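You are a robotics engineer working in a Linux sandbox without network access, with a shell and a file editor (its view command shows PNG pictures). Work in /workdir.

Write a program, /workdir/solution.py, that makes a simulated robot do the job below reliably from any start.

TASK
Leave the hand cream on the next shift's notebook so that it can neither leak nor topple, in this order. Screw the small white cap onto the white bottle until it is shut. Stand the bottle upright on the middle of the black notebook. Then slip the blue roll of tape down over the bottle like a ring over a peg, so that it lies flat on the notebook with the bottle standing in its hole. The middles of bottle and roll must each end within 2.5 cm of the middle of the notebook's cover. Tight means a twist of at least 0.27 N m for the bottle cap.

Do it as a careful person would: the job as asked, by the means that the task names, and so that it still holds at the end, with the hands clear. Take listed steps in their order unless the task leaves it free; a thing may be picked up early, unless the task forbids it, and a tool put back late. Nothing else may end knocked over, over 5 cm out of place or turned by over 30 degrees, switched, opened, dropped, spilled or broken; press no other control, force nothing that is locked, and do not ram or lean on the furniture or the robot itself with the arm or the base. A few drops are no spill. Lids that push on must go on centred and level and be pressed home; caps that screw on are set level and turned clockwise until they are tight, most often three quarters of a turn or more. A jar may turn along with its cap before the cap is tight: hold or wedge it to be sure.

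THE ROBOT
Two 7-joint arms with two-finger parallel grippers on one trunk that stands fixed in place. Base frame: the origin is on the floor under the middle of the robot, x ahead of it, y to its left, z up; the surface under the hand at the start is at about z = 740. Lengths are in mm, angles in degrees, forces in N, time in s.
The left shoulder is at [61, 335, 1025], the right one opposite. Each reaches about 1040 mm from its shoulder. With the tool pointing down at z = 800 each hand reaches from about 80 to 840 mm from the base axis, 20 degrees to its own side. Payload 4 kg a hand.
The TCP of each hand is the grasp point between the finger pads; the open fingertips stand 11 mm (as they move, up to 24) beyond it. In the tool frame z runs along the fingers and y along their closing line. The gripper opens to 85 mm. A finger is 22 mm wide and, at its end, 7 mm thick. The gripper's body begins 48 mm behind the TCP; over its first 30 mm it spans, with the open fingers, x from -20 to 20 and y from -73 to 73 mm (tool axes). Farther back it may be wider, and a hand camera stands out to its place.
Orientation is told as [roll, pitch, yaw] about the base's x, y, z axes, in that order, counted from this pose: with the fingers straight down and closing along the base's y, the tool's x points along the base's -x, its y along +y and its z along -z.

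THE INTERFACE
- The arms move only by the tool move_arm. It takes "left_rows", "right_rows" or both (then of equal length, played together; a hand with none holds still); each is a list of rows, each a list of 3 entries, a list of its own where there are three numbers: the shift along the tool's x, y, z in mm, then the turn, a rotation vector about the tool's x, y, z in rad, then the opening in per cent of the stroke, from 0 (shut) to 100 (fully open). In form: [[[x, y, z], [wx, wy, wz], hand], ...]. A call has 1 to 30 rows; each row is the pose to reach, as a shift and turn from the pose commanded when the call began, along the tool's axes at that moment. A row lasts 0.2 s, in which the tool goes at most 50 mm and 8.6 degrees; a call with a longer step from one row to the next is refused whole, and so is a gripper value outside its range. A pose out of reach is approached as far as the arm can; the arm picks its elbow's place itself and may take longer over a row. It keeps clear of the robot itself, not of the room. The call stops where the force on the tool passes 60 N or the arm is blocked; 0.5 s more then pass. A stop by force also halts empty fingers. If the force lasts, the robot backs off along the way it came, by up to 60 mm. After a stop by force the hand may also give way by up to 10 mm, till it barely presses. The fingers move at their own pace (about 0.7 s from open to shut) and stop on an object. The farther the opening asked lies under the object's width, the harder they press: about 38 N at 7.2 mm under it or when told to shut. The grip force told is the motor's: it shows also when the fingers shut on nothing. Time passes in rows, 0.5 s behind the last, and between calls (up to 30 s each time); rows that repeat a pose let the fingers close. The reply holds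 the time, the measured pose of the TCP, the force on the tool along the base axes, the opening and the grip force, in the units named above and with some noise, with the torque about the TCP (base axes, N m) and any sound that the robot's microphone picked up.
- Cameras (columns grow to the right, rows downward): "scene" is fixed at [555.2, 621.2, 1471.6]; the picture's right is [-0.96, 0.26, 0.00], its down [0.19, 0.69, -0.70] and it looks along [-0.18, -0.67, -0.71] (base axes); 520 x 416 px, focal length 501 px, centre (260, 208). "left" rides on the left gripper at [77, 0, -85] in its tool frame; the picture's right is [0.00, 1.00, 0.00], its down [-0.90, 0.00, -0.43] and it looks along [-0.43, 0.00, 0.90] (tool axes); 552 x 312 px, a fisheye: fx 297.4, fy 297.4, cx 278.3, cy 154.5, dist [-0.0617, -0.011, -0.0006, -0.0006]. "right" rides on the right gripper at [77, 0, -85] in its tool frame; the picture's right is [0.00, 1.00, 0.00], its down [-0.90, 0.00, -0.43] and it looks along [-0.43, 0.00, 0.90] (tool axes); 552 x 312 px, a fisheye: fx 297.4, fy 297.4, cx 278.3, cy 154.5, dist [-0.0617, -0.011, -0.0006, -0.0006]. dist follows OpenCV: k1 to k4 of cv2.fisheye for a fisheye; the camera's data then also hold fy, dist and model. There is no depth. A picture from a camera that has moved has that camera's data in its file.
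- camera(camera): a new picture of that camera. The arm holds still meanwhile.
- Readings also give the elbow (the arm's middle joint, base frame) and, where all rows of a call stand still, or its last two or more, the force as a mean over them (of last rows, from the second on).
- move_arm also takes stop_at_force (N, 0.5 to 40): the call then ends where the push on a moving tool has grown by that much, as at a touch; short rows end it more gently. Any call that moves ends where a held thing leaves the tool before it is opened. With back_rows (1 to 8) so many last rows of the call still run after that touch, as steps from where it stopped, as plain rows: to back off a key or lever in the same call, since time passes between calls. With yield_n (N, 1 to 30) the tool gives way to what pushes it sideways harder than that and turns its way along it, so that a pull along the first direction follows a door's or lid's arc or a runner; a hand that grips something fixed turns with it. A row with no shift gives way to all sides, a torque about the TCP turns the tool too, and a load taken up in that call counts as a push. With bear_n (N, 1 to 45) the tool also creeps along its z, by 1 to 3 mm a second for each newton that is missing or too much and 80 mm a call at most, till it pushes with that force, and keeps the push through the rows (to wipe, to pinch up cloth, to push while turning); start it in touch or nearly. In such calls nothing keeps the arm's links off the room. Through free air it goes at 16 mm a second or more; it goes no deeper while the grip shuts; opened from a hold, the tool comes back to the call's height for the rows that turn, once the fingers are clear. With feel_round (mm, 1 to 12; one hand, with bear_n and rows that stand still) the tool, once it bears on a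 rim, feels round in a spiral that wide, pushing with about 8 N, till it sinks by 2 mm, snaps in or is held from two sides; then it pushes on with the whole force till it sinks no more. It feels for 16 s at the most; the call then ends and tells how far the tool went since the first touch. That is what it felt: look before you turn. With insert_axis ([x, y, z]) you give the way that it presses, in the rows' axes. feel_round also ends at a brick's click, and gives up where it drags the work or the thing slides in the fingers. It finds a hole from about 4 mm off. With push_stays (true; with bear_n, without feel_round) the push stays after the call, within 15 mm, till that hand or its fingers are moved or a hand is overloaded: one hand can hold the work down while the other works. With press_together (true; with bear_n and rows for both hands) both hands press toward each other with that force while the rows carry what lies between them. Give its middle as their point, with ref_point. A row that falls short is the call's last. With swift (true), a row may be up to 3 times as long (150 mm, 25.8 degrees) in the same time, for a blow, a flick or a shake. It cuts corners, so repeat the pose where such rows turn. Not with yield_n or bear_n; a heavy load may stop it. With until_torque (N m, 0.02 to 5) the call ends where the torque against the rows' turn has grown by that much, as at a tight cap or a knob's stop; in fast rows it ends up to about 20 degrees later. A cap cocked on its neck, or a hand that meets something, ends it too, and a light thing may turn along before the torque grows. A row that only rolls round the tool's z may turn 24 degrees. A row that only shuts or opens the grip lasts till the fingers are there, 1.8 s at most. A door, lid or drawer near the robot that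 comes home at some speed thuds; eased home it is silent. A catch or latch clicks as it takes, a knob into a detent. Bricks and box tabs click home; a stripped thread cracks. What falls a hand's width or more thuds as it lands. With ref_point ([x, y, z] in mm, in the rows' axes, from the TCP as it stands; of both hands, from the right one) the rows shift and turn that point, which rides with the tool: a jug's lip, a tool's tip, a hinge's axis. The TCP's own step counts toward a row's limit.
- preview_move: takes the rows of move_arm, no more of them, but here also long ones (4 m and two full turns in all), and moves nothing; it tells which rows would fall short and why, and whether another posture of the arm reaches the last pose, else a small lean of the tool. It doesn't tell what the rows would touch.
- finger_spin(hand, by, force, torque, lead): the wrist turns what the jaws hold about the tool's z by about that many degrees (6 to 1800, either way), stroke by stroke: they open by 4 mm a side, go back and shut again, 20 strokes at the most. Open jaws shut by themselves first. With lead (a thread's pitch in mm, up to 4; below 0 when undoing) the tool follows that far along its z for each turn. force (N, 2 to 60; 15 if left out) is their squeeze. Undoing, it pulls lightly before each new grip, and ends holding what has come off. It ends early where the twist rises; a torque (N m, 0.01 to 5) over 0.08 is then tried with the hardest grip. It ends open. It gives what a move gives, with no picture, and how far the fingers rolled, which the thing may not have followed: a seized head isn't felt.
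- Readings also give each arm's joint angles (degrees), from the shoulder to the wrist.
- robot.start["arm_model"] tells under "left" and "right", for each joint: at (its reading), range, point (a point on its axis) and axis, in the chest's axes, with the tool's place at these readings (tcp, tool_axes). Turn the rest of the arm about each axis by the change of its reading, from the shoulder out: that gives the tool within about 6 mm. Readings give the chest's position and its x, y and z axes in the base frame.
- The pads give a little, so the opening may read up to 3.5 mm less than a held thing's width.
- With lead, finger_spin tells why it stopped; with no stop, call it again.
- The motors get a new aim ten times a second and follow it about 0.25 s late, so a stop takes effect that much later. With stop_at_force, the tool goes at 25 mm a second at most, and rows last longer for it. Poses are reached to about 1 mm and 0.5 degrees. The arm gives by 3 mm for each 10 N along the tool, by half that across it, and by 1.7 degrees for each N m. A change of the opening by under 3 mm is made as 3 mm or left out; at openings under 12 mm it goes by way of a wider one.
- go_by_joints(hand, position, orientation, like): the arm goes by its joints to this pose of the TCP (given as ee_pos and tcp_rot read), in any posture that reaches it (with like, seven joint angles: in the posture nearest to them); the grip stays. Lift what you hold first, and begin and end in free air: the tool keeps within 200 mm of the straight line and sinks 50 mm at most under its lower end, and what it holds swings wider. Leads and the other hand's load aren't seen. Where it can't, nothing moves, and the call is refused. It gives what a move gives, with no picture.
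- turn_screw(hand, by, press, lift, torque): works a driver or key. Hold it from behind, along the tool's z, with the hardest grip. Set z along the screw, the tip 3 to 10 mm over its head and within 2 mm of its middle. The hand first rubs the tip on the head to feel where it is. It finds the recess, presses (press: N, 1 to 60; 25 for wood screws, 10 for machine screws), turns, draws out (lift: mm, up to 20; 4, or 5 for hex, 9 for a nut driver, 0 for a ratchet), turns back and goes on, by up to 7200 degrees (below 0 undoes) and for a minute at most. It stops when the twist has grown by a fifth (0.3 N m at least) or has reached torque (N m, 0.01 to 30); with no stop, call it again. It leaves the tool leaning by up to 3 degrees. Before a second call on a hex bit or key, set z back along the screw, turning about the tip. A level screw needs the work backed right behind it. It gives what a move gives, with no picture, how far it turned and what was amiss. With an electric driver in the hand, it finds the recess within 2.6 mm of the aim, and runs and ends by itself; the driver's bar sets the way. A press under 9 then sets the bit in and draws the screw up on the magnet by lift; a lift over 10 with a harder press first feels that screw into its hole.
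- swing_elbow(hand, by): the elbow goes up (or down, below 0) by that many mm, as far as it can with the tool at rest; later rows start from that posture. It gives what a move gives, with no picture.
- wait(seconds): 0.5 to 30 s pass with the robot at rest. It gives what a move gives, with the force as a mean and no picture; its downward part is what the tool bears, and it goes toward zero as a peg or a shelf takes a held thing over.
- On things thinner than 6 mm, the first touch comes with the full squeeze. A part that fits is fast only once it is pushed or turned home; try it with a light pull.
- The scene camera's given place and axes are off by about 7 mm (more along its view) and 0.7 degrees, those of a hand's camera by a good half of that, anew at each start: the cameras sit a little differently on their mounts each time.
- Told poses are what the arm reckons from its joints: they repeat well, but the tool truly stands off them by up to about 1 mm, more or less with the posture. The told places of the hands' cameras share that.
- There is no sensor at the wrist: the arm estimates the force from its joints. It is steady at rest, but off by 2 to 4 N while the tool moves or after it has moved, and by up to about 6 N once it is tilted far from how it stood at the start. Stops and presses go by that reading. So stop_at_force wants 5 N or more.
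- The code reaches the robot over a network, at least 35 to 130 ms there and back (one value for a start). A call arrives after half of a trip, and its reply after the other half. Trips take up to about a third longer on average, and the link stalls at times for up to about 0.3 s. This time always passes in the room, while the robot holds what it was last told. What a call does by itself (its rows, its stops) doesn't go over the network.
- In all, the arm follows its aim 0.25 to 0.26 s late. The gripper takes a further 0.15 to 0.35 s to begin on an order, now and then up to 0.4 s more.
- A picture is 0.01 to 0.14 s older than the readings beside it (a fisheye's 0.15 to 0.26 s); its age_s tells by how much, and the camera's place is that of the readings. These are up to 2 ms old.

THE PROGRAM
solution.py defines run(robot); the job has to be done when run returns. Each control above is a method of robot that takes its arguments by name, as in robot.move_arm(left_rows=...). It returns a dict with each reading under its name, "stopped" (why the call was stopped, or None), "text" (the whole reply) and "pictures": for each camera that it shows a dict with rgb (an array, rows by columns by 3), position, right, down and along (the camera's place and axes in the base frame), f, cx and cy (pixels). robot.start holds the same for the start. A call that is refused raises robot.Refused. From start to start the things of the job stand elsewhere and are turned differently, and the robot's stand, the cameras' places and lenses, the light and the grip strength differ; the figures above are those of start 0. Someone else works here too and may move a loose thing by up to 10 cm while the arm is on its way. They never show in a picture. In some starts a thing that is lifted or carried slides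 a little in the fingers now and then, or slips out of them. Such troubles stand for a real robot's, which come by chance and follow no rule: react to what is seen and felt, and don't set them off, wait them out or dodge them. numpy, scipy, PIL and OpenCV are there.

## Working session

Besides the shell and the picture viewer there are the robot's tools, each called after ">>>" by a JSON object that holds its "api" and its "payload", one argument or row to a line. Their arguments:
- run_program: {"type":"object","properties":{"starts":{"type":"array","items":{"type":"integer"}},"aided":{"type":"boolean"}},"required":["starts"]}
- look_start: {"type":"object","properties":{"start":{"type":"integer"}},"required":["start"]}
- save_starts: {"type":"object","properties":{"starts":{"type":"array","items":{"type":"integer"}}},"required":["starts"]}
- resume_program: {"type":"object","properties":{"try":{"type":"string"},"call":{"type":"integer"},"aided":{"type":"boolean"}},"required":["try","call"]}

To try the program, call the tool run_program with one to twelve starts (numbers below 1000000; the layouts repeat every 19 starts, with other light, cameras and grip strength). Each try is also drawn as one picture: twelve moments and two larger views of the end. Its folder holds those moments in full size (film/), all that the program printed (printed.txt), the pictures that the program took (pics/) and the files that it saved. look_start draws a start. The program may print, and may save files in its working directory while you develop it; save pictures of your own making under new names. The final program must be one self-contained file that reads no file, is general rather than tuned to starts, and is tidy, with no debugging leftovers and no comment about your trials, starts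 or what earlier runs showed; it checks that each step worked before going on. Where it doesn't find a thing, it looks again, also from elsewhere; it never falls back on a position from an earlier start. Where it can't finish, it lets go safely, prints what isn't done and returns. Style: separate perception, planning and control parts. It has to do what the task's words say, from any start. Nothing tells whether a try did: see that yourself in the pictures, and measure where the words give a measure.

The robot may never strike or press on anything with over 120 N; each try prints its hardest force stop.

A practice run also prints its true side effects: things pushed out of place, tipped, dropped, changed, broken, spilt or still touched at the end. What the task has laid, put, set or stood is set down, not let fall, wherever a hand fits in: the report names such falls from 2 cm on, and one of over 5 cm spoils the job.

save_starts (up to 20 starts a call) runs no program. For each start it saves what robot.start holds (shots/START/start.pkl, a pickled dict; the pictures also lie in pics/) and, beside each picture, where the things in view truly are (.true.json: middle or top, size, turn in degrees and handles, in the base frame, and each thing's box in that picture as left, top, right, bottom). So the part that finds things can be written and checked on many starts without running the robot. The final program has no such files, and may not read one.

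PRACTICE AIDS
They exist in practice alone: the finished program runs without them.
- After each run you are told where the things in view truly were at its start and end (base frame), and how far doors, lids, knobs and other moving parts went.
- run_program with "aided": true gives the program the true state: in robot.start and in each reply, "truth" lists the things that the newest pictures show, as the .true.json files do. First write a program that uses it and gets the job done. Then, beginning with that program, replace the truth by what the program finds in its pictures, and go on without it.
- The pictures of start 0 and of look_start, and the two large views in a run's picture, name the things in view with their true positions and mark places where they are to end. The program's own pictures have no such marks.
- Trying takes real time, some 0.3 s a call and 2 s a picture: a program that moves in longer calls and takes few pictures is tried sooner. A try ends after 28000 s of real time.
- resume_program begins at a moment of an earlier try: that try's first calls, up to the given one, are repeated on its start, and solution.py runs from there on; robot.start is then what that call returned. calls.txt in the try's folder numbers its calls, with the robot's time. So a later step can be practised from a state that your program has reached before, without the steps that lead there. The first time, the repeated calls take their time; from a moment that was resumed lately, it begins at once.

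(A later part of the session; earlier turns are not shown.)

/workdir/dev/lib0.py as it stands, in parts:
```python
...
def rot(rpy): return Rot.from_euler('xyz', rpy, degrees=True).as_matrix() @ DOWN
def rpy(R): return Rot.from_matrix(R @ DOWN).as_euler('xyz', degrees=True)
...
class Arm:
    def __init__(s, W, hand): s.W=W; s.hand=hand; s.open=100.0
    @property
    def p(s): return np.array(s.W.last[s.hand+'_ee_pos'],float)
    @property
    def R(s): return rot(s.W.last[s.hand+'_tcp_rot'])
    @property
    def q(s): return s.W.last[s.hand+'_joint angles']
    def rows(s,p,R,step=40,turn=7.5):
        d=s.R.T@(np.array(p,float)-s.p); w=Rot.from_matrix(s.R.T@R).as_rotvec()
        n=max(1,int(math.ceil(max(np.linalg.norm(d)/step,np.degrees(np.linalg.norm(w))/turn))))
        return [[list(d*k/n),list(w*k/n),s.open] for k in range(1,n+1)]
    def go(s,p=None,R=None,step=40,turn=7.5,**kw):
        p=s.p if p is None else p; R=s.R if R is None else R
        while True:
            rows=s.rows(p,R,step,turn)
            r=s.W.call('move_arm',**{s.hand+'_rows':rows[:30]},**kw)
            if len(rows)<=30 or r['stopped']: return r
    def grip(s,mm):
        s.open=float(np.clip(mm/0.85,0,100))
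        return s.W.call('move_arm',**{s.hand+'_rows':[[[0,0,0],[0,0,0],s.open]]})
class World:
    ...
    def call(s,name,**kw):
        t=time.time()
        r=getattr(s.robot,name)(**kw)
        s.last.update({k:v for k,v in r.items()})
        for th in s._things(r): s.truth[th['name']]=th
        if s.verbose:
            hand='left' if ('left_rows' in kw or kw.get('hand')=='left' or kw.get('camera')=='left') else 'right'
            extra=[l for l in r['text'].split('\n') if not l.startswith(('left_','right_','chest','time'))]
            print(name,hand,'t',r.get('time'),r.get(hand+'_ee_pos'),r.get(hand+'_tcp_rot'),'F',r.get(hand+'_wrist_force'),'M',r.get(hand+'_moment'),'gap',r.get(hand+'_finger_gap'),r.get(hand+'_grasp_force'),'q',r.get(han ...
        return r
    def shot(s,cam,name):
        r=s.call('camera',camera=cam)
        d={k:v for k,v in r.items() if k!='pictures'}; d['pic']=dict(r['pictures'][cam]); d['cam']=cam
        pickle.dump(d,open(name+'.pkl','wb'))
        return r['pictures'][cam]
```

View /tmp/h.png

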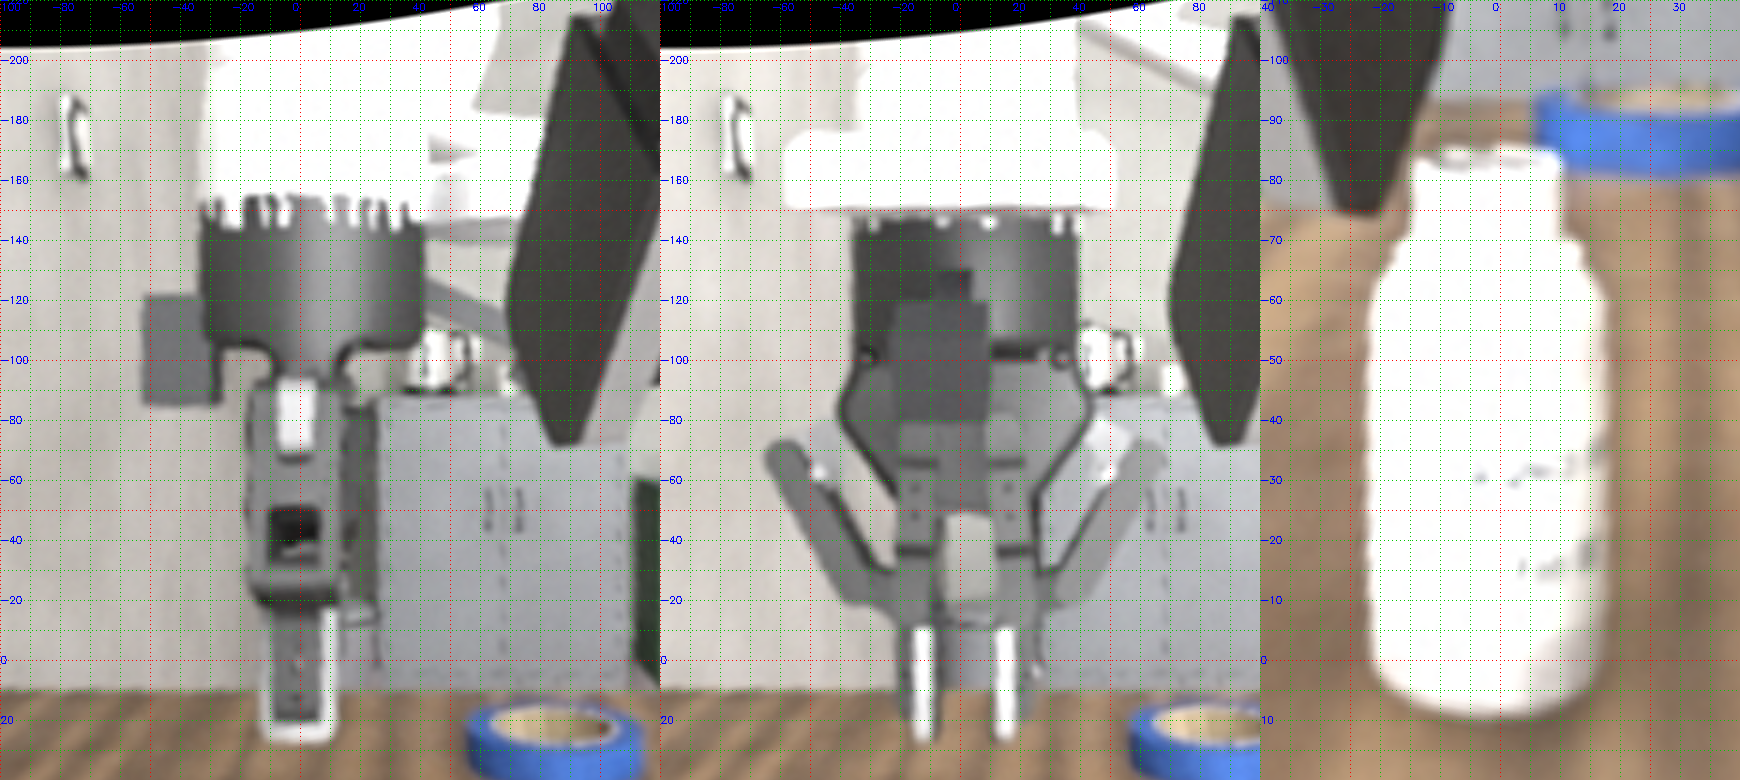

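```bash
cd /workdir/dev; cat > kin0.py <<'E'
def spin(axis, angle):
    x,y,z=axis; K=np.array([[0,-z,y],[z,0,-x],[-y,x,0]])
    return np.eye(3)+math.sin(angle)*K+(1-math.cos(angle))*K@K
class Chain:
    def __init__(s, start, hand):
        m=start['arm_model'][hand]; chest=np.array(start['chest position'])
        s.q0=np.array(m['at']); s.pts=np.array(m['point'])+chest
        s.ax=np.array(m['axis']); s.ax/=np.linalg.norm(s.ax,axis=1)[:,None]
        s.tcp=np.array(m['tcp'])+chest; s.R0=np.array(m['tool_axes']).T
        s.lo,s.hi=np.array(m['range']).T
    def fk(s,q):
        R=np.eye(3); t=np.zeros(3); P=[];A=[]
        for p,a,d in zip(s.pts,s.ax,np.radians(np.array(q)-s.q0)):
            P.append(R@p+t); A.append(R@a); M=spin(a,d); t=t+R@(p-M@p); R=R@M
        return R@s.tcp+t,R@s.R0,np.array(P),np.array(A)
    def ik(s,p,R,seed,pull=None):
        q=np.array(seed,float); pull=q.copy() if pull is None else np.array(pull,float)
        for i in range(60):
            t,M,P,A=s.fk(q)
            e=np.r_[(p-t)/300,Rot.from_matrix(R@M.T).as_rotvec()]
            J=np.vstack([np.cross(A,t-P).T/300,A.T])
            Ji=J.T@np.linalg.inv(J@J.T+0.002*np.eye(6))
            n=np.linalg.svd(J)[2][-1]
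            w=np.array([0.3,0.3,1,0,0.1,0,0])
            g=w*np.radians(pull-q)-4*np.radians(np.clip(q-s.hi+25,0,None))+4*np.radians(np.clip(s.lo+25-q,0,None))
            dq=Ji@e+0.4*n*(n@g)
            dq*=min(1,0.4/np.abs(dq).max())
            q=np.clip(q+np.degrees(dq),s.lo,s.hi)
            if np.abs(dq).max()<2e-3: break
        return q,np.linalg.norm(e)<0.01
def aim(az,dip):
    """tool pointing toward azimuth az, dip below level, camera on top"""
    return rot([0,90-dip,az-180])
E
cat > t1.py <<'E'
exec(open('lib0.py').read()); exec(open('kin0.py').read())
np.set_printoptions(precision=0,suppress=True)
st=pickle.load(open('../shots/0/start.pkl','rb'))
C=Chain(st,'right'); CL=Chain(st,'left')
print(C.fk([-9.9, 59.9, -82.5, 90.4, 59.6, 83.8, 13.2])[:2], aim(90,22).round(2)*100)
for b in [(555,148),(334,25),(210,80),(722,257),(362,358),(456,-220),(693,-170),(329,-18)]:
    for az in (20,40,60,80,100,120):
        q,ok=C.ik(np.array([*b,785.]),aim(az,22),[10,50,-20,110,0,-50,0])
        if ok: print(b,az,q,C.fk(q)[2][3])
for b in [(555,148),(334,25),(210,80),(722,257),(362,358)]:
    for az in (60,100):
        q,ok=CL.ik(np.array([*b,835.]),aim(az,90),[0,40,-30,90,20,60,-100]); print(b,az,q,ok)
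E
python3 t1.py
```

```text
(array([ 481., -100.,  901.]), array([[ 0.,  1., -0.],
       [ 1., -0., -0.],
       [-0., -0., -1.]])) [[ -0. 100.  -0.]
 [ 37.   0.  93.]
 [ 93.   0. -37.]]
(555, 148) 20 [ 42.  68. -25. 104. -39. -73.  26.] [ 352.  -72. 1183.]
(555, 148) 40 [ 31.  67. -22. 111.  -8. -66.  22.] [ 394. -138. 1193.]
(555, 148) 60 [ 19.  67. -20. 108.  27. -53.  15.] [ 426. -212. 1194.]
(555, 148) 80 [ 12.  68. -18.  95.  70. -45. -12.] [ 441. -253. 1185.]
(555, 148) 100 [ 14.  72. -12.  73. 104. -59. -40.] [ 450. -241. 1153.]
(555, 148) 120 [ 17.  83.  -9.  41. 122. -83. -57.] [ 461. -212. 1074.]
(334, 25) 20 [ 73.  71. -19. 137. -62. -96. -14.] [ 181.   47. 1167.]
(334, 25) 80 [  2.  73. -19. 140.  52. -67.  39.] [ 461. -324. 1153.]
(334, 25) 100 [  1.  65. -15. 124.  87. -54.  10.] [ 442. -331. 1201.]
(334, 25) 120 [  6.  65. -12. 106. 116. -62. -14.] [ 439. -296. 1204.]
(210, 80) 20 [ 90.  69. -27. 124. -82. -95.  -6.] [  66.   62. 1178.]
(210, 80) 40 [ 92.  72. -17. 140. -60. -98. -19.] [  49.   69. 1156.]
(210, 80) 100 [ 14.  73. -22. 140.  55. -61.  41.] [ 452. -239. 1147.]
(210, 80) 120 [ 15.  66. -18. 124.  92. -51.   8.] [ 432. -238. 1197.]
(722, 257) 20 [ 41.  79. -24.  59. -47. -45.  52.] [ 374.  -63. 1109.]
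(722, 257) 40 [ 32.  75. -21.  68. -10. -31.  28.] [ 407. -118. 1132.]
(722, 257) 60 [ 24.  77. -21.  62.  53. -24. -18.] [ 437. -168. 1119.]
(722, 257) 80 [ 23.  85. -10.  38. 102. -44. -66.] [ 446. -169. 1066.]
(362, 358) 20 [ 72.  77. -30.  70. -65. -78.  46.] [ 189.   58. 1122.]
(362, 358) 40 [ 64.  72. -28.  89. -42. -68.  36.] [ 240.   25. 1160.]
(362, 358) 60 [ 53.  69. -26.  98. -14. -57.  29.] [ 299.  -19. 1177.]
(362, 358) 80 [ 42.  69. -24.  96.  22. -44.  16.] [ 353.  -70. 1177.]
(362, 358) 100 [ 37.  71. -21.  83.  72. -39. -19.] [ 380.  -95. 1163.]
(362, 358) 120 [ 39.  77. -13.  60. 107. -57. -50.] [ 382.  -77. 1122.]
(456, -220) 60 [-36.  66.  -9. 132.  82. -61.  20.] [ 368. -560. 1197.]
(456, -220) 80 [-31.  63.  -6. 115. 110. -64.  -4.] [ 380. -527. 1213.]
(456, -220) 100 [-25.  66.  -5.  97. 129. -75. -18.] [ 406. -494. 1199.]
(456, -220) 120 [-18.  70.  -6.  79. 142. -88. -25.] [ 435. -455. 1169.]
(693, -170) 20 [ -2.  65. -16. 118.   9. -67.  16.] [ 440. -351. 1204.]
(693, -170) 40 [-13.  65. -14. 109.  46. -54.   5.] [ 429. -424. 1204.]
(693, -170) 60 [-17.  67. -10.  92.  85. -54. -21.] [ 429. -448. 1190.]
(693, -170) 80 [-15.  73.  -7.  69. 111. -70. -41.] [ 447. -442. 1146.]
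(693, -170) 100 [-12.  86.  -8.  33. 126. -93. -57.] [ 469. -424. 1053.]
(329, -18) 20 [ 77.  74. -14. 144. -63. -98. -27.] [ 153.   63. 1142.]
(329, -18) 80 [ -7.  74. -17. 143.  59. -64.  43.] [ 459. -388. 1143.]
(329, -18) 100 [ -5.  65. -13. 126.  93. -55.  11.] [ 440. -372. 1201.]
(329, -18) 120 [  1.  64. -11. 109. 120. -63. -12.] [ 439. -328. 1207.]
(555, 148) 60 [   3.   46.  -29.   86.   25.   55. -100.] True
(555, 148) 100 [   3.   46.  -29.   86.   25.   55. -140.] True
(334, 25) 60 [  25.   35.  -34.  110.   28.   43. -134.] True
(334, 25) 100 [  38.   31.  -14.  110.   11.   40. -158.] True
(210, 80) 60 [  30.   25.  -37.  131.   28.   32. -149.] True
(210, 80) 100 [  54.   20.   -6.  132.    4.   29. -163.] True
(722, 257) 60 [ -3.  63. -28.  46.  26.  76. -77.] True
(722, 257) 100 [  -3.   63.  -28.   46.   25.   76. -117.] True
(362, 358) 60 [-26.  23. -27. 129.  20.  31. -76.] True
(362, 358) 100 [ -25.   23.  -25.  129.   19.   31. -115.] True
```

```bash
cd /workdir/dev; python3 - <<'E'
s=open('lib0.py').read()
s=s.replace("""    def __init__(s, W, hand): s.W=W; s.hand=hand; s.open=100.0
""","""    def __init__(s, W, hand):
        s.W=W; s.hand=hand; s.open=100.0; s.cp=s.p; s.cR=s.R
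        if W.last[hand+'_finger_gap']<80: s.open=0.0 if W.last[hand+'_grasp_force']>5 else W.last[hand+'_finger_gap']/0.85
    def joints(s,p,R,q):
        r=s.W.call('go_by_joints',hand=s.hand,position=[float(v) for v in p],orientation=[float(v) for v in rpy(R)],like=[float(v) for v in q])
        s.cp=np.array(p,float); s.cR=R; return r
""")
s=s.replace("d=s.R.T@(np.array(p,float)-s.p); w=Rot.from_matrix(s.R.T@R).as_rotvec()","d=s.cR.T@(np.array(p,float)-s.cp); w=Rot.from_matrix(s.cR.T@R).as_rotvec()")
s=s.replace("""        p=s.p if p is None else p; R=s.R if R is None else R
        while True:
            rows=s.rows(p,R,step,turn)
            r=s.W.call('move_arm',**{s.hand+'_rows':rows[:30]},**kw)
            if len(rows)<=30 or r['stopped']: return r
""","""        p=s.cp if p is None else p; R=s.cR if R is None else R
        while True:
            rows=s.rows(p,R,step,turn)
            rows=rows+[rows[-1]]*(0 if kw else 1)
            r=s.W.call('move_arm',**{s.hand+'_rows':rows[:30]},**kw)
            l=rows[:30][-1]
            s.cp=s.cp+s.cR@np.array(l[0]); s.cR=s.cR@Rot.from_rotvec(l[1]).as_matrix()
            if r['stopped'] or 'bear_n' in kw: s.cp=s.p
            if r['stopped'] and 'until_torque' in kw: s.cR=s.R
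            if len(rows)<=30 or r['stopped']: return r
""")
s=s.replace("""        if s.verbose:
""","""        if s.verbose and name!='camera':
""").replace(",list(r.get('pictures',{})))",")").replace("s.n=0;","s.n=0;")
open('lib0.py','w').write(s)
E
cat > exp2.py <<'E'
def run(robot):
    W=World(robot); L,Rr=W.L,W.Rr
    CL,CR=Chain(robot.start,'left'),Chain(robot.start,'right')
    T=W.truth
    cap=np.array(T['bottle cap']['centre']); bot=np.array(T['hand cream bottle']['centre'])
    az=75
    RL=aim(az,90)
    p=np.array([cap[0],cap[1],900]); q,ok=CL.ik(p,RL,[0,40,-30,90,20,60,-100]); print(q,ok)
    L.joints(p,RL,q)
    L.grip(48)
    L.go([cap[0],cap[1],800]); W.shot('left','cap_a')
    L.go([cap[0],cap[1],765.5],step=15); W.shot('left','cap_b')
    L.grip(0); W.shot('left','cap_c')
    L.go([cap[0],cap[1],900],step=25); W.shot('left','cap_d')
    RR=aim(az,22); g=np.array([bot[0],bot[1],785])-RR[:,2]*8+[0,0,3]
    pre=g-RR[:,2]*80
    q,ok=CR.ik(pre+[0,0,150],RR,[10,50,-20,110,0,-50,0]); print(q,ok)
    Rr.joints(pre+[0,0,150],RR,q)
    Rr.go(pre); W.shot('right','bot_a')
    Rr.go(g,step=20); W.shot('right','bot_b')
    Rr.grip(0); W.shot('right','bot_c'); print(W.truth)
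    L.go([bot[0],bot[1],900]); 
    L.go([bot[0],bot[1],865],step=20); W.shot('left','on_a'); W.shot('right','on_b')
    L.go([bot[0],bot[1],825],step=2,stop_at_force=6); W.shot('left','on_c'); W.shot('right','on_d'); W.shot('scene','on_e'); print(W.truth)
    r=W.call('move_arm',left_rows=[[[0,0,0],[0,0,0],0]]*3,bear_n=8); L.cp=L.p
    W.shot('right','on_f')
    for k in range(6):
        r=W.call('move_arm',left_rows=[[[0,0,0],[0,0,math.radians(7.5*(i+1))],0] for i in range(6)],bear_n=6,until_torque=0.35)
        L.cp=L.p; L.cR=L.R; W.shot('right','turn%d'%k); print(W.truth['bottle cap'],W.truth['hand cream bottle'])
        if r['stopped']: break
        L.grip(40); L.go(R=RL,turn=8); L.grip(0)
    print(r['text'])
E
cat lib0.py kin0.py exp2.py > ../solution.py
```

```text
(no output)
```

>>> {"api": "run_program", "payload": {
  "starts": [17],
  "aided": true
}}

```text
start 17: the program ran to its end; ended at 64 s after 44 calls; force stops 0; side effects: cream is still touched; cream/cap is still touched; picture: runs/003_start17/film.png
truly, at the start (base frame, mm): hand cream bottle middle [555.0, 148.0, 781.0], turned 56.0 degrees; notebook middle [650.0, -17.0, 746.0], turned 51.0 degrees; masking tape middle [682.0, -333.0, 752.0], turned 153.0 degrees; bottle cap middle [560.0, 320.0, 747.0], turned 90.0 degrees
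truly, at the end (base frame, mm): hand cream bottle middle [555.0, 148.0, 782.0], turned 56.0 degrees; notebook middle [650.0, -17.0, 746.0], turned 51.0 degrees; masking tape middle [682.0, -333.0, 752.0], turned 153.0 degrees; bottle cap middle [556.0, 148.0, 821.0], turned -46.0 degrees
': 0, 'foot_top_z': [814.0, 828.0]} {'name': 'hand cream bottle', 'centre': [555.0, 148.0, 781.0], 'size': [38.0, 38.0, 83.0], 'yaw': 56.0, 'tilt': 0, 'foot_top_z': [740.0, 823.0]}
move_arm left t 59.8 [553.8, 148.4, 831.9] [-0.1, -0.2, -149.9] F [-1.7, 0.5, -2.6] M [0.29, -0.26, 0.1] gap 40.0 0.1 q [3.5, 45.9, -28.9, 85.8, 25.0, 55.0, -69.6] None ["left joints allow a turn about the tool's z of: [270.0, -170.0]"]
move_arm left t 61.8 [555.0, 147.8, 827.6] [0.2, 0.0, -105.0] F [-2.1, 1.5, -1.7] M [0.31, -0.37, 0.14] gap 40.0 0.1 q [10.0, 43.8, -17.1, 86.5, 15.0, 51.7, -106.9] None ["left joints allow a turn about the tool's z of: [320.0, -120.0]"]
move_arm left t 63.1 [554.9, 147.9, 827.8] [0.1, -0.1, -105.1] F [-3.7, 2.0, -0.8] M [0.24, -0.15, -0.03] gap 29.2 31.9 q [10.0, 43.9, -17.2, 86.4, 15.0, 51.9, -106.8] None ["left joints allow a turn about the tool's z of: [320.0, -120.0]"]
move_arm left t 64.1 [554.9, 148.1, 828.3] [-0.1, 0.0, -109.6] F [-2.8, 1.7, -0.8] M [0.08, -0.19, -0.11] gap 29.2 31.4 q [9.6, 44.0, -17.9, 86.1, 15.6, 52.4, -102.7] stopped in row 2 (left hand): the torque grew by the amount asked; the commanded pose is now the measured one ["left joints allow a turn about the tool's z of: [310.0, -130.0]", 'stopped in row 2 (left hand): the torque grew by the amount asked; the commanded pose is now the measured one']
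{'name': 'bottle cap', 'centre': [556.0, 148.0, 821.0], 'size': [30.0, 30.0, 14.0], 'yaw': -46.0, 'tilt': 0, 'foot_top_z': [814.0, 828.0]} {'name': 'hand cream bottle', 'centre': [555.0, 148.0, 782.0], 'size': [38.0, 38.0, 83.0], 'yaw': 56.0, 'tilt': 0, 'foot_top_z': [740.0, 823.0]}
time: 64.1
left_ee_pos: [554.9, 148.1, 828.3]
left_tcp_rot: [-0.1, 0.0, -109.6]
left_wrist_force: [-2.8, 1.7, -0.8]
left_moment: [0.08, -0.19, -0.11]
left_finger_gap: 29.2
left_grasp_force: 31.4
left_joint angles: [9.6, 44.0, -17.9, 86.1, 15.6, 52.4, -102.7]
left_elbow: [348.0, 287.1, 1328.9]
right_ee_pos: [553.4, 140.5, 790.9]
right_tcp_rot: [0.4, 68.0, -105.3]
right_wrist_force: [0.3, -3.9, -2.2]
right_moment: [0.54, -0.18, -0.12]
right_finger_gap: 36.7
right_grasp_force: 32.1
right_joint angles: [13.6, 65.9, -17.0, 100.7, 57.4, -47.3, -3.4]
right_elbow: [434.0, -244.9, 1197.8]
left joints allow a turn about the tool's z of: [310.0, -130.0]
chest position: [-0.0, 0.0, 1024.7]
chest axes: [[1.0, 0.0, 0.0], [0.0, 1.0, 0.0], [0.0, 0.0, 1.0]]
stopped in row 2 (left hand): the torque grew by the amount asked; the commanded pose is now the measured one
```

```bash
cd /workdir/dev; cat > show.py <<'E'
import sys,pickle
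from PIL import Image
d=sys.argv[1]; names=sys.argv[2:]
ims=[Image.fromarray(pickle.load(open(f'{d}/{n}.pkl','rb'))['pic']['rgb']) for n in names]
cols=3; W=Image.new('RGB',(552*cols,312*((len(ims)+cols-1)//cols)))
for i,im in enumerate(ims):
    im.thumbnail((552,312)); W.paste(im,(552*(i%cols),312*(i//cols)))
W.save('/tmp/h.png')
E
cat > log.sh <<'E'
sed -E "s/\[\"(left|right) joints allow[^\"]*\",? ?//; s/'size': \[[^]]*\], //g; s/'name': //g; s/the commanded pose.*//" $1/printed.txt | cut -c1-${2:-260}
E
python3 show.py ../runs/003_start17 cap_b cap_d bot_a bot_c on_a on_b on_c on_d turn0; bash log.sh ../runs/003_start17 | head -48
```

```text
[-15.82706239  36.8697716  -27.73049349  87.40139016  18.73565182
  60.38535985 -91.49877167] True
go_by_joints left t 12.8 [560.1, 319.6, 900.5] [0.0, 0.1, -105.1] F [-1.5, 0.9, -0.6] M [0.27, -0.05, 0.18] gap 85.1 0.1 q [-13.9, 36.1, -24.4, 87.6, 16.5, 59.8, -89.6] None []
move_arm left t 14.1 [560.0, 319.6, 900.5] [0.0, 0.1, -105.1] F [-1.5, 0.9, -0.5] M [0.27, -0.06, 0.16] gap 48.4 0.1 q [-13.9, 36.1, -24.4, 87.6, 16.5, 59.8, -89.6] None ]
move_arm left t 15.5 [560.0, 320.3, 799.6] [0.0, 0.1, -105.2] F [-1.1, 1.8, -0.7] M [0.09, -0.03, 0.17] gap 48.4 0.0 q [-12.2, 44.6, -21.6, 93.5, 21.2, 46.0, -93.4] None ]
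move_arm left t 16.9 [559.5, 320.1, 765.2] [0.0, 0.1, -105.2] F [-2.1, 1.3, -1.4] M [0.11, -0.4, 0.03] gap 48.4 0.1 q [-11.0, 47.8, -19.6, 94.6, 22.2, 41.4, -94.2] None ]
move_arm left t 18.4 [559.7, 320.3, 765.4] [0.0, 0.1, -105.1] F [-2.4, 1.0, -1.7] M [0.16, -0.43, -0.01] gap 29.5 31.7 q [-11.1, 47.8, -19.6, 94.6, 22.2, 41.4, -94.2] None ]
move_arm left t 20.4 [559.4, 319.9, 900.3] [0.0, 0.0, -105.1] F [-1.1, 0.5, -3.1] M [0.3, -0.07, 0.18] gap 29.5 31.4 q [-13.9, 36.1, -24.4, 87.7, 16.4, 59.8, -89.5] None ]
[  3.80353244  39.67638554 -18.85177514 111.02327901  75.95173186
 -44.41901369 -28.10266235] True
go_by_joints right t 29.7 [533.6, 68.9, 970.6] [0.2, 68.1, -104.9] F [-1.5, -1.9, -2.4] M [0.46, -0.08, -0.31] gap 85.1 0.0 q [3.5, 39.8, -19.3, 111.2, 75.6, -44.3, -27.5] None []
move_arm right t 31.2 [534.0, 68.9, 820.6] [0.3, 68.1, -104.7] F [-0.7, -2.5, -0.8] M [0.32, -0.07, -0.29] gap 85.1 0.1 q [6.3, 60.2, -15.1, 110.3, 64.1, -51.8, -3.6] None ]
move_arm right t 33.1 [552.7, 140.8, 790.7] [0.2, 68.1, -104.8] F [-1.5, -0.8, -1.1] M [0.28, -0.23, -0.34] gap 85.1 0.1 q [13.4, 66.0, -17.0, 100.3, 58.8, -47.1, -4.3] None ]
move_arm right t 34.9 [552.6, 140.6, 790.8] [0.2, 68.1, -104.8] F [-1.6, -1.0, -1.1] M [0.29, -0.22, -0.33] gap 36.7 31.9 q [13.4, 66.0, -17.0, 100.3, 58.8, -47.1, -4.2] None ]
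{'hand cream bottle': {'hand cream bottle', 'centre': [555.0, 148.0, 782.0], 'yaw': 56.0, 'tilt': 0, 'foot_top_z': [740.0, 823.0]}, 'notebook': {'notebook', 'centre': [650.0, -17.0, 746.0], 'yaw': 51.0, 'tilt': 0, 'foot_top_z': [740.0, 753.0]}, 'masking tape':
move_arm left t 36.8 [554.4, 147.9, 899.9] [0.1, 0.1, -105.1] F [-1.5, 0.4, -2.1] M [0.23, -0.26, 0.25] gap 29.5 32.1 q [6.7, 39.2, -23.3, 81.6, 16.4, 62.5, -107.8] None ]
move_arm left t 37.9 [554.8, 148.0, 864.8] [0.1, 0.1, -105.2] F [-1.5, 0.8, -1.7] M [0.23, -0.2, 0.07] gap 29.5 31.9 q [6.6, 41.8, -23.5, 84.1, 18.4, 57.8, -109.4] None ]
move_arm left t 40.7 [555.2, 147.5, 847.8] [0.0, 0.1, -105.1] F [-3.3, 0.9, -3.1] M [0.2, -0.52, 0.04] gap 29.5 32.1 q [7.0, 43.2, -22.7, 85.0, 18.8, 55.6, -109.7] stopped in row 10 (left hand): the force on the tool changed by as much as was asked; 
{'hand cream bottle': {'hand cream bottle', 'centre': [555.0, 148.0, 782.0], 'yaw': 56.0, 'tilt': 0, 'foot_top_z': [740.0, 823.0]}, 'notebook': {'notebook', 'centre': [650.0, -17.0, 746.0], 'yaw': 51.0, 'tilt': 0, 'foot_top_z': [740.0, 753.0]}, 'masking tape':
move_arm left t 42.1 [554.9, 147.8, 840.6] [0.1, 0.2, -105.2] F [-3.5, 2.3, 9.9] M [0.19, 0.27, 0.25] gap 29.5 31.5 q [7.3, 43.7, -22.3, 85.5, 19.0, 54.5, -109.8] None ]
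move_arm left t 44.0 [554.5, 147.9, 840.2] [0.0, 0.1, -150.0] F [-2.2, 2.1, 4.6] M [0.08, -0.32, 0.12] gap 29.5 31.9 q [1.9, 45.9, -32.2, 85.4, 27.5, 56.7, -71.4] None ]
{'bottle cap', 'centre': [555.0, 147.0, 822.0], 'yaw': 48.0, 'tilt': 0, 'foot_top_z': [815.0, 829.0]} {'hand cream bottle', 'centre': [555.0, 148.0, 781.0], 'yaw': 56.0, 'tilt': 0, 'foot_top_z': [740.0, 823.0]}
move_arm left t 45.6 [554.9, 148.1, 840.2] [-0.2, 0.1, -150.0] F [-2.5, 1.7, -0.5] M [0.08, -0.38, 0.13] gap 40.3 0.1 q [1.9, 46.0, -32.2, 85.2, 27.5, 56.9, -71.4] None ]
move_arm left t 47.6 [555.2, 148.1, 837.0] [0.0, 0.1, -105.0] F [-2.3, 0.7, -1.0] M [0.25, -0.39, 0.23] gap 40.3 0.1 q [8.1, 43.7, -20.5, 85.7, 17.6, 53.8, -108.8] None ]
move_arm left t 48.8 [554.9, 148.1, 837.1] [-0.1, 0.1, -105.1] F [-3.2, 0.9, -0.2] M [0.3, -0.22, 0.13] gap 28.8 31.8 q [8.1, 43.7, -20.6, 85.6, 17.5, 54.0, -108.8] None ]
move_arm left t 50.5 [554.5, 148.1, 836.4] [-0.1, 0.0, -149.8] F [-6.5, 2.2, 7.3] M [0.26, -0.25, 0.15] gap 28.8 31.4 q [2.7, 45.9, -30.6, 85.5, 26.3, 55.9, -70.8] None ]
{'bottle cap', 'centre': [555.0, 148.0, 821.0], 'yaw': 3.0, 'tilt': 0, 'foot_top_z': [814.0, 829.0]} {'hand cream bottle', 'centre': [555.0, 148.0, 781.0], 'yaw': 56.0, 'tilt': 0, 'foot_top_z': [740.0, 823.0]}
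move_arm left t 52.6 [554.0, 148.5, 836.5] [-0.1, 0.0, -149.7] F [-3.2, 0.9, -0.8] M [0.1, -0.53, -0.03] gap 40.0 0.0 q [2.6, 45.8, -30.6, 85.6, 26.2, 56.0, -70.7] None ]
move_arm left t 54.6 [554.8, 148.0, 832.2] [-0.1, -0.2, -105.1] F [-1.5, 1.2, -1.2] M [0.28, -0.25, -0.06] gap 40.3 0.0 q [9.0, 43.8, -18.8, 86.0, 16.0, 52.9, -107.5] None ]
move_arm left t 55.9 [554.6, 148.0, 832.5] [-0.1, -0.2, -105.1] F [-2.1, 1.8, -0.6] M [0.05, -0.11, 0.07] gap 29.2 32.1 q [9.0, 43.8, -18.8, 85.9, 16.0, 53.0, -107.5] None ]
move_arm left t 57.7 [554.5, 148.0, 831.9] [0.0, -0.1, -150.0] F [-4.2, 1.5, 4.9] M [0.33, 0.04, 0.17] gap 29.2 32.0 q [3.5, 45.9, -28.9, 85.7, 25.1, 55.0, -69.6] None ]
{'bottle cap', 'centre': [555.0, 148.0, 821.0], 'yaw': -42.0, 'tilt': 0, 'foot_top_z': [814.0, 828.0]} {'hand cream bottle', 'centre': [555.0, 148.0, 781.0], 'yaw': 56.0, 'tilt': 0, 'foot_top_z': [740.0, 823.0]}
move_arm left t 59.8 [553.8, 148.4, 831.9] [-0.1, -0.2, -149.9] F [-1.7, 0.5, -2.6] M [0.29, -0.26, 0.1] gap 40.0 0.1 q [3.5, 45.9, -28.9, 85.8, 25.0, 55.0, -69.6] None ]
move_arm left t 61.8 [555.0, 147.8, 827.6] [0.2, 0.0, -105.0] F [-2.1, 1.5, -1.7] M [0.31, -0.37, 0.14] gap 40.0 0.1 q [10.0, 43.8, -17.1, 86.5, 15.0, 51.7, -106.9] None ]
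move_arm left t 63.1 [554.9, 147.9, 827.8] [0.1, -0.1, -105.1] F [-3.7, 2.0, -0.8] M [0.24, -0.15, -0.03] gap 29.2 31.9 q [10.0, 43.9, -17.2, 86.4, 15.0, 51.9, -106.8] None ]
move_arm left t 64.1 [554.9, 148.1, 828.3] [-0.1, 0.0, -109.6] F [-2.8, 1.7, -0.8] M [0.08, -0.19, -0.11] gap 29.2 31.4 q [9.6, 44.0, -17.9, 86.1, 15.6, 52.4, -102.7] stopped in row 2 (left hand): the torque grew by the amount asked; 
{'bottle cap', 'centre': [556.0, 148.0, 821.0], 'yaw': -46.0, 'tilt': 0, 'foot_top_z': [814.0, 828.0]} {'hand cream bottle', 'centre': [555.0, 148.0, 782.0], 'yaw': 56.0, 'tilt': 0, 'foot_top_z': [740.0, 823.0]}
time: 64.1
left_ee_pos: [554.9, 148.1, 828.3]
left_tcp_rot: [-0.1, 0.0, -109.6]
left_wrist_force: [-2.8, 1.7, -0.8]
left_moment: [0.08, -0.19, -0.11]
left_finger_gap: 29.2
left_grasp_force: 31.4
left_joint angles: [9.6, 44.0, -17.9, 86.1, 15.6, 52.4, -102.7]
left_elbow: [348.0, 287.1, 1328.9]
right_ee_pos: [553.4, 140.5, 790.9]
right_tcp_rot: [0.4, 68.0, -105.3]
```

View /tmp/h.png

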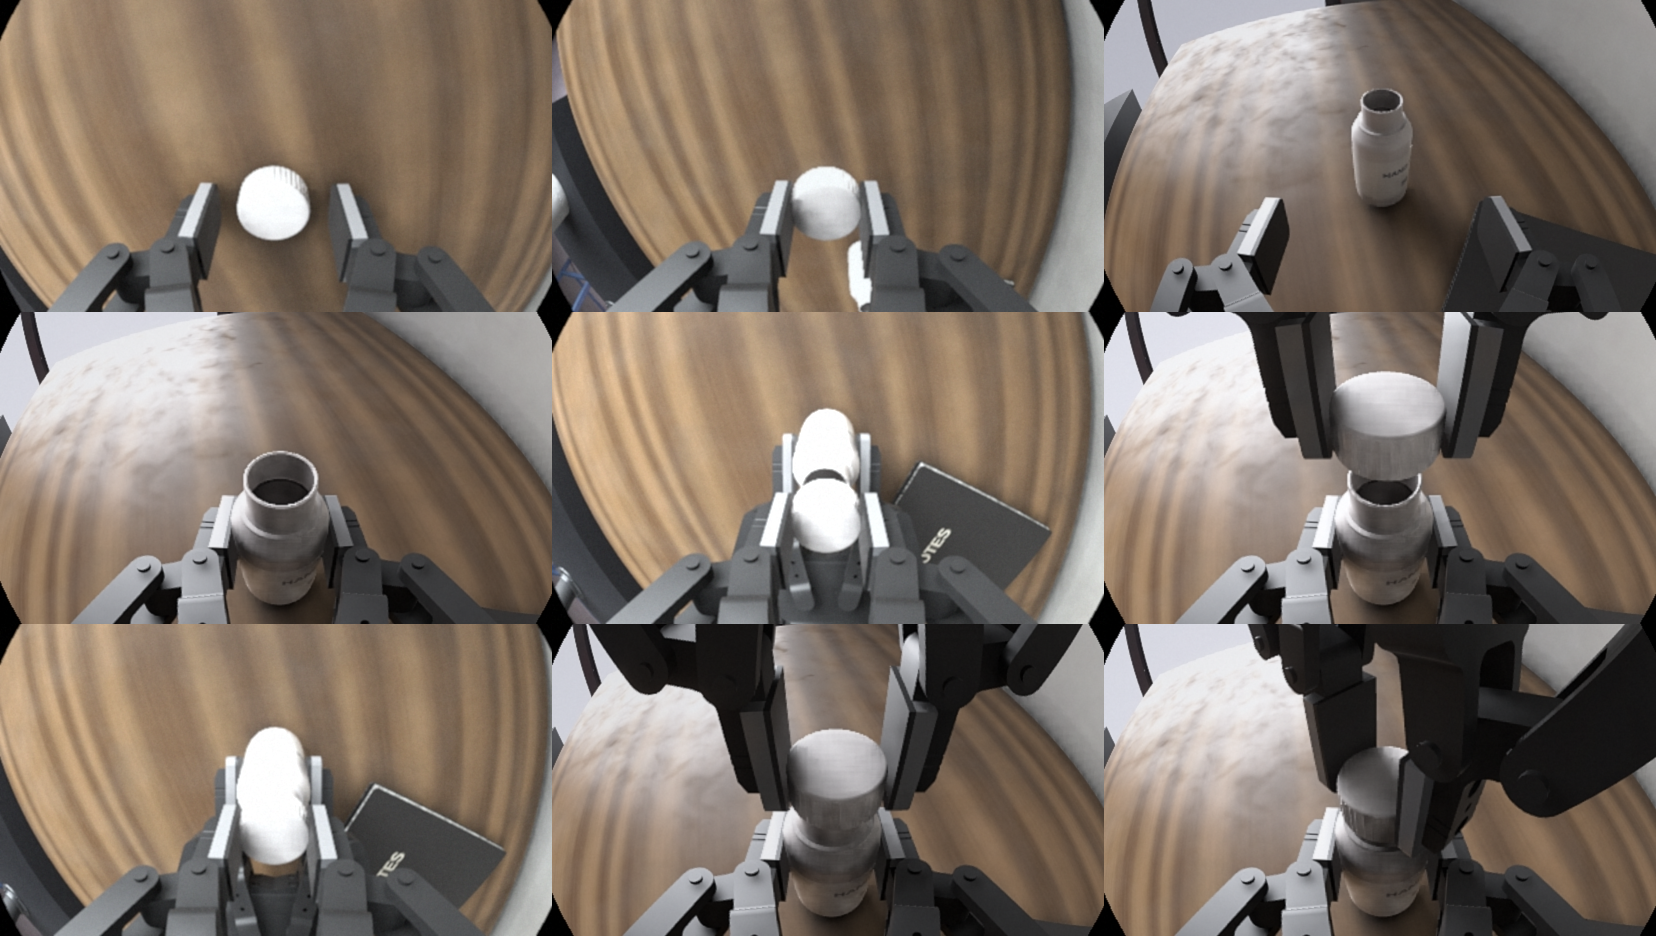

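```bash
cd /workdir/dev; cut -c1-120 ../runs/003_start17/calls.txt | head -32
cat > exp3.py <<'E'
def run(robot):
    W=World(robot); L,Rr=W.L,W.Rr
    az=75; c=np.array([555,148,840.0])
    L.open=0
    L.go(L.cp); 
    L.cp=L.p
    L.grip(38); L.go(c,aim(az+45,90))
    for k in range(8):
        L.grip(0)
        for j in range(6):
            L.go(c-[0,0,(k*90+j*15)/360*2.5],aim(az+45-15*(j+1),90),turn=4,until_torque=0.4)
            print('   ',W.truth['bottle cap']['centre'],W.truth['bottle cap']['yaw'],W.last['right_moment'])
            if W.last['stopped']: break
        st=W.last['stopped']
        W.shot('right','turn%d'%k); print(W.truth['bottle cap'],W.truth['hand cream bottle'])
        if st: break
        L.grip(38); L.go(R=aim(az+45,90),turn=20)
    for j in range(25):
        L.go(R=L.cR@spin([0,0,1],math.radians(1.5)))
        W.shot('right','end'); print('   ',W.truth['bottle cap']['foot_top_z'],W.truth['bottle cap']['yaw'],W.truth['hand cream bottle']['yaw'],W.last['right_moment'])
E
cat lib0.py kin0.py exp3.py > ../solution.py
```

```text
1 12.8 s go_by_joints
2 14.1 s move_arm
3 15.5 s move_arm
4 15.6 s camera
5 16.9 s move_arm
6 17.0 s camera
7 18.4 s move_arm
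8 18.5 s camera
9 20.4 s move_arm
10 20.5 s camera
11 29.7 s go_by_joints
12 31.2 s move_arm
13 31.3 s camera
14 33.1 s move_arm
15 33.1 s camera
16 34.9 s move_arm
17 35.0 s camera
18 36.8 s move_arm
19 37.9 s move_arm
20 38.0 s camera
21 38.1 s camera
22 40.7 s move_arm
23 40.8 s camera
24 40.9 s camera
25 40.9 s camera
26 42.1 s move_arm
27 42.2 s camera
28 44.0 s move_arm
29 44.0 s camera
30 45.6 s move_arm
31 47.6 s move_arm
32 48.8 s move_arm
```

```bash
cd /workdir/dev; python3 - <<'E'
s=open('exp3.py').read()
s=s.replace("""    L.go(L.cp); 
    L.cp=L.p
""","""    for z in (845,843,841,840,839,838): L.go([555,148,z],step=2)
    L.go([555,148,840])
""").replace("L.grip(38); L.go(R=aim(az+45,90),turn=20)","L.grip(38); L.go(R=aim(az+45,90),turn=8)")
s=s.replace("def run(robot):\n    W=World(robot);","def run(robot):\n    print(robot.start.keys()); W=World(robot);")
open('exp3.py','w').write(s)
E
cat lib0.py kin0.py exp3.py > ../solution.py
```

```text
(no output)
```

>>> {"api": "resume_program", "payload": {
  "try": "003_start17",
  "call": 22,
  "aided": true
}}

```text
start 17: the program ran to its end; ended at 121 s after 92 calls; force stops 0; side effects: cream is still touched; cream/cap is still touched; picture: runs/004_start17/film.png
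truly, at the start (base frame, mm): hand cream bottle middle [555.0, 148.0, 781.0], turned 56.0 degrees; notebook middle [650.0, -17.0, 746.0], turned 51.0 degrees; masking tape middle [682.0, -333.0, 752.0], turned 153.0 degrees; bottle cap middle [560.0, 320.0, 747.0], turned 90.0 degrees
truly, at the end (base frame, mm): hand cream bottle middle [556.0, 148.0, 782.0], turned 56.0 degrees; notebook middle [650.0, -17.0, 746.0], turned 51.0 degrees; masking tape middle [682.0, -333.0, 752.0], turned 153.0 degrees; bottle cap middle [556.0, 148.0, 820.0], turned -179.0 degrees
4 q [10.3, 42.9, -16.4, 85.7, 13.8, 53.4, -125.2] None ["left joints allow a turn about the tool's z of: [340.0, -110.0]"]
    [812.0, 827.0] -179.0 55.0 [0.38, -0.2, -0.97]
move_arm left t 114.1 [554.8, 149.0, 838.7] [0.0, -0.1, -87.3] F [-1.2, 1.8, -3.3] M [-0.06, -0.37, 0.61] gap 29.5 31.7 q [10.0, 42.9, -16.8, 85.9, 14.1, 53.2, -123.7] None ["left joints allow a turn about the tool's z of: [330.0, -110.0]"]
    [813.0, 827.0] -179.0 56.0 [0.47, -0.25, -0.92]
move_arm left t 115.2 [555.2, 149.0, 838.6] [0.1, -0.1, -88.8] F [-1.2, 2.1, -2.8] M [0.03, -0.29, 0.65] gap 29.5 32.1 q [9.8, 42.9, -17.2, 85.9, 14.4, 53.3, -122.5] None ["left joints allow a turn about the tool's z of: [330.0, -110.0]"]
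    [812.0, 827.0] -179.0 56.0 [0.48, -0.17, -0.84]
move_arm left t 116.2 [555.2, 148.8, 838.6] [0.1, -0.1, -90.1] F [-1.1, 2.8, -1.5] M [0.09, -0.26, 0.47] gap 29.5 32.5 q [9.7, 43.0, -17.4, 85.8, 14.7, 53.3, -121.4] None ["left joints allow a turn about the tool's z of: [330.0, -110.0]"]
    [812.0, 827.0] -179.0 56.0 [0.5, -0.18, -0.81]
move_arm left t 117.2 [555.3, 148.9, 838.7] [0.1, 0.0, -91.6] F [0.0, 2.9, -1.6] M [0.04, -0.25, 0.66] gap 29.5 31.9 q [9.5, 43.0, -17.8, 85.8, 15.0, 53.4, -120.2] None ["left joints allow a turn about the tool's z of: [330.0, -110.0]"]
    [812.0, 827.0] -179.0 56.0 [0.49, -0.17, -0.8]
move_arm left t 118.3 [555.4, 148.9, 838.7] [0.0, -0.1, -93.2] F [-1.3, 1.7, -2.3] M [0.09, -0.15, 0.65] gap 29.5 32.0 q [8.6, 43.3, -19.4, 85.7, 16.3, 53.7, -119.5] None ["left joints allow a turn about the tool's z of: [330.0, -110.0]"]
    [812.0, 827.0] -179.0 56.0 [0.48, -0.15, -0.77]
move_arm left t 119.3 [555.4, 148.9, 838.7] [0.0, -0.1, -94.9] F [-1.4, 1.2, -1.0] M [0.02, -0.3, 0.62] gap 29.2 32.2 q [8.4, 43.4, -19.8, 85.6, 16.6, 53.8, -118.1] None ["left joints allow a turn about the tool's z of: [330.0, -110.0]"]
    [812.0, 827.0] -179.0 56.0 [0.45, -0.13, -0.74]
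move_arm left t 120.3 [555.4, 149.0, 838.7] [0.0, -0.1, -96.3] F [-1.5, 0.7, -1.4] M [0.09, -0.16, 0.41] gap 29.2 31.9 q [8.2, 43.5, -20.1, 85.6, 16.9, 53.9, -116.8] None ["left joints allow a turn about the tool's z of: [330.0, -120.0]"]
    [812.0, 827.0] -179.0 56.0 [0.44, -0.11, -0.76]
move_arm left t 121.4 [555.4, 148.9, 838.7] [0.0, -0.1, -98.1] F [-1.4, -0.3, -0.7] M [0.09, -0.27, 0.47] gap 29.2 32.0 q [7.9, 43.6, -20.5, 85.6, 17.2, 54.0, -115.3] None ["left joints allow a turn about the tool's z of: [320.0, -120.0]"]
    [812.0, 827.0] -179.0 56.0 [0.44, -0.12, -0.72]
```

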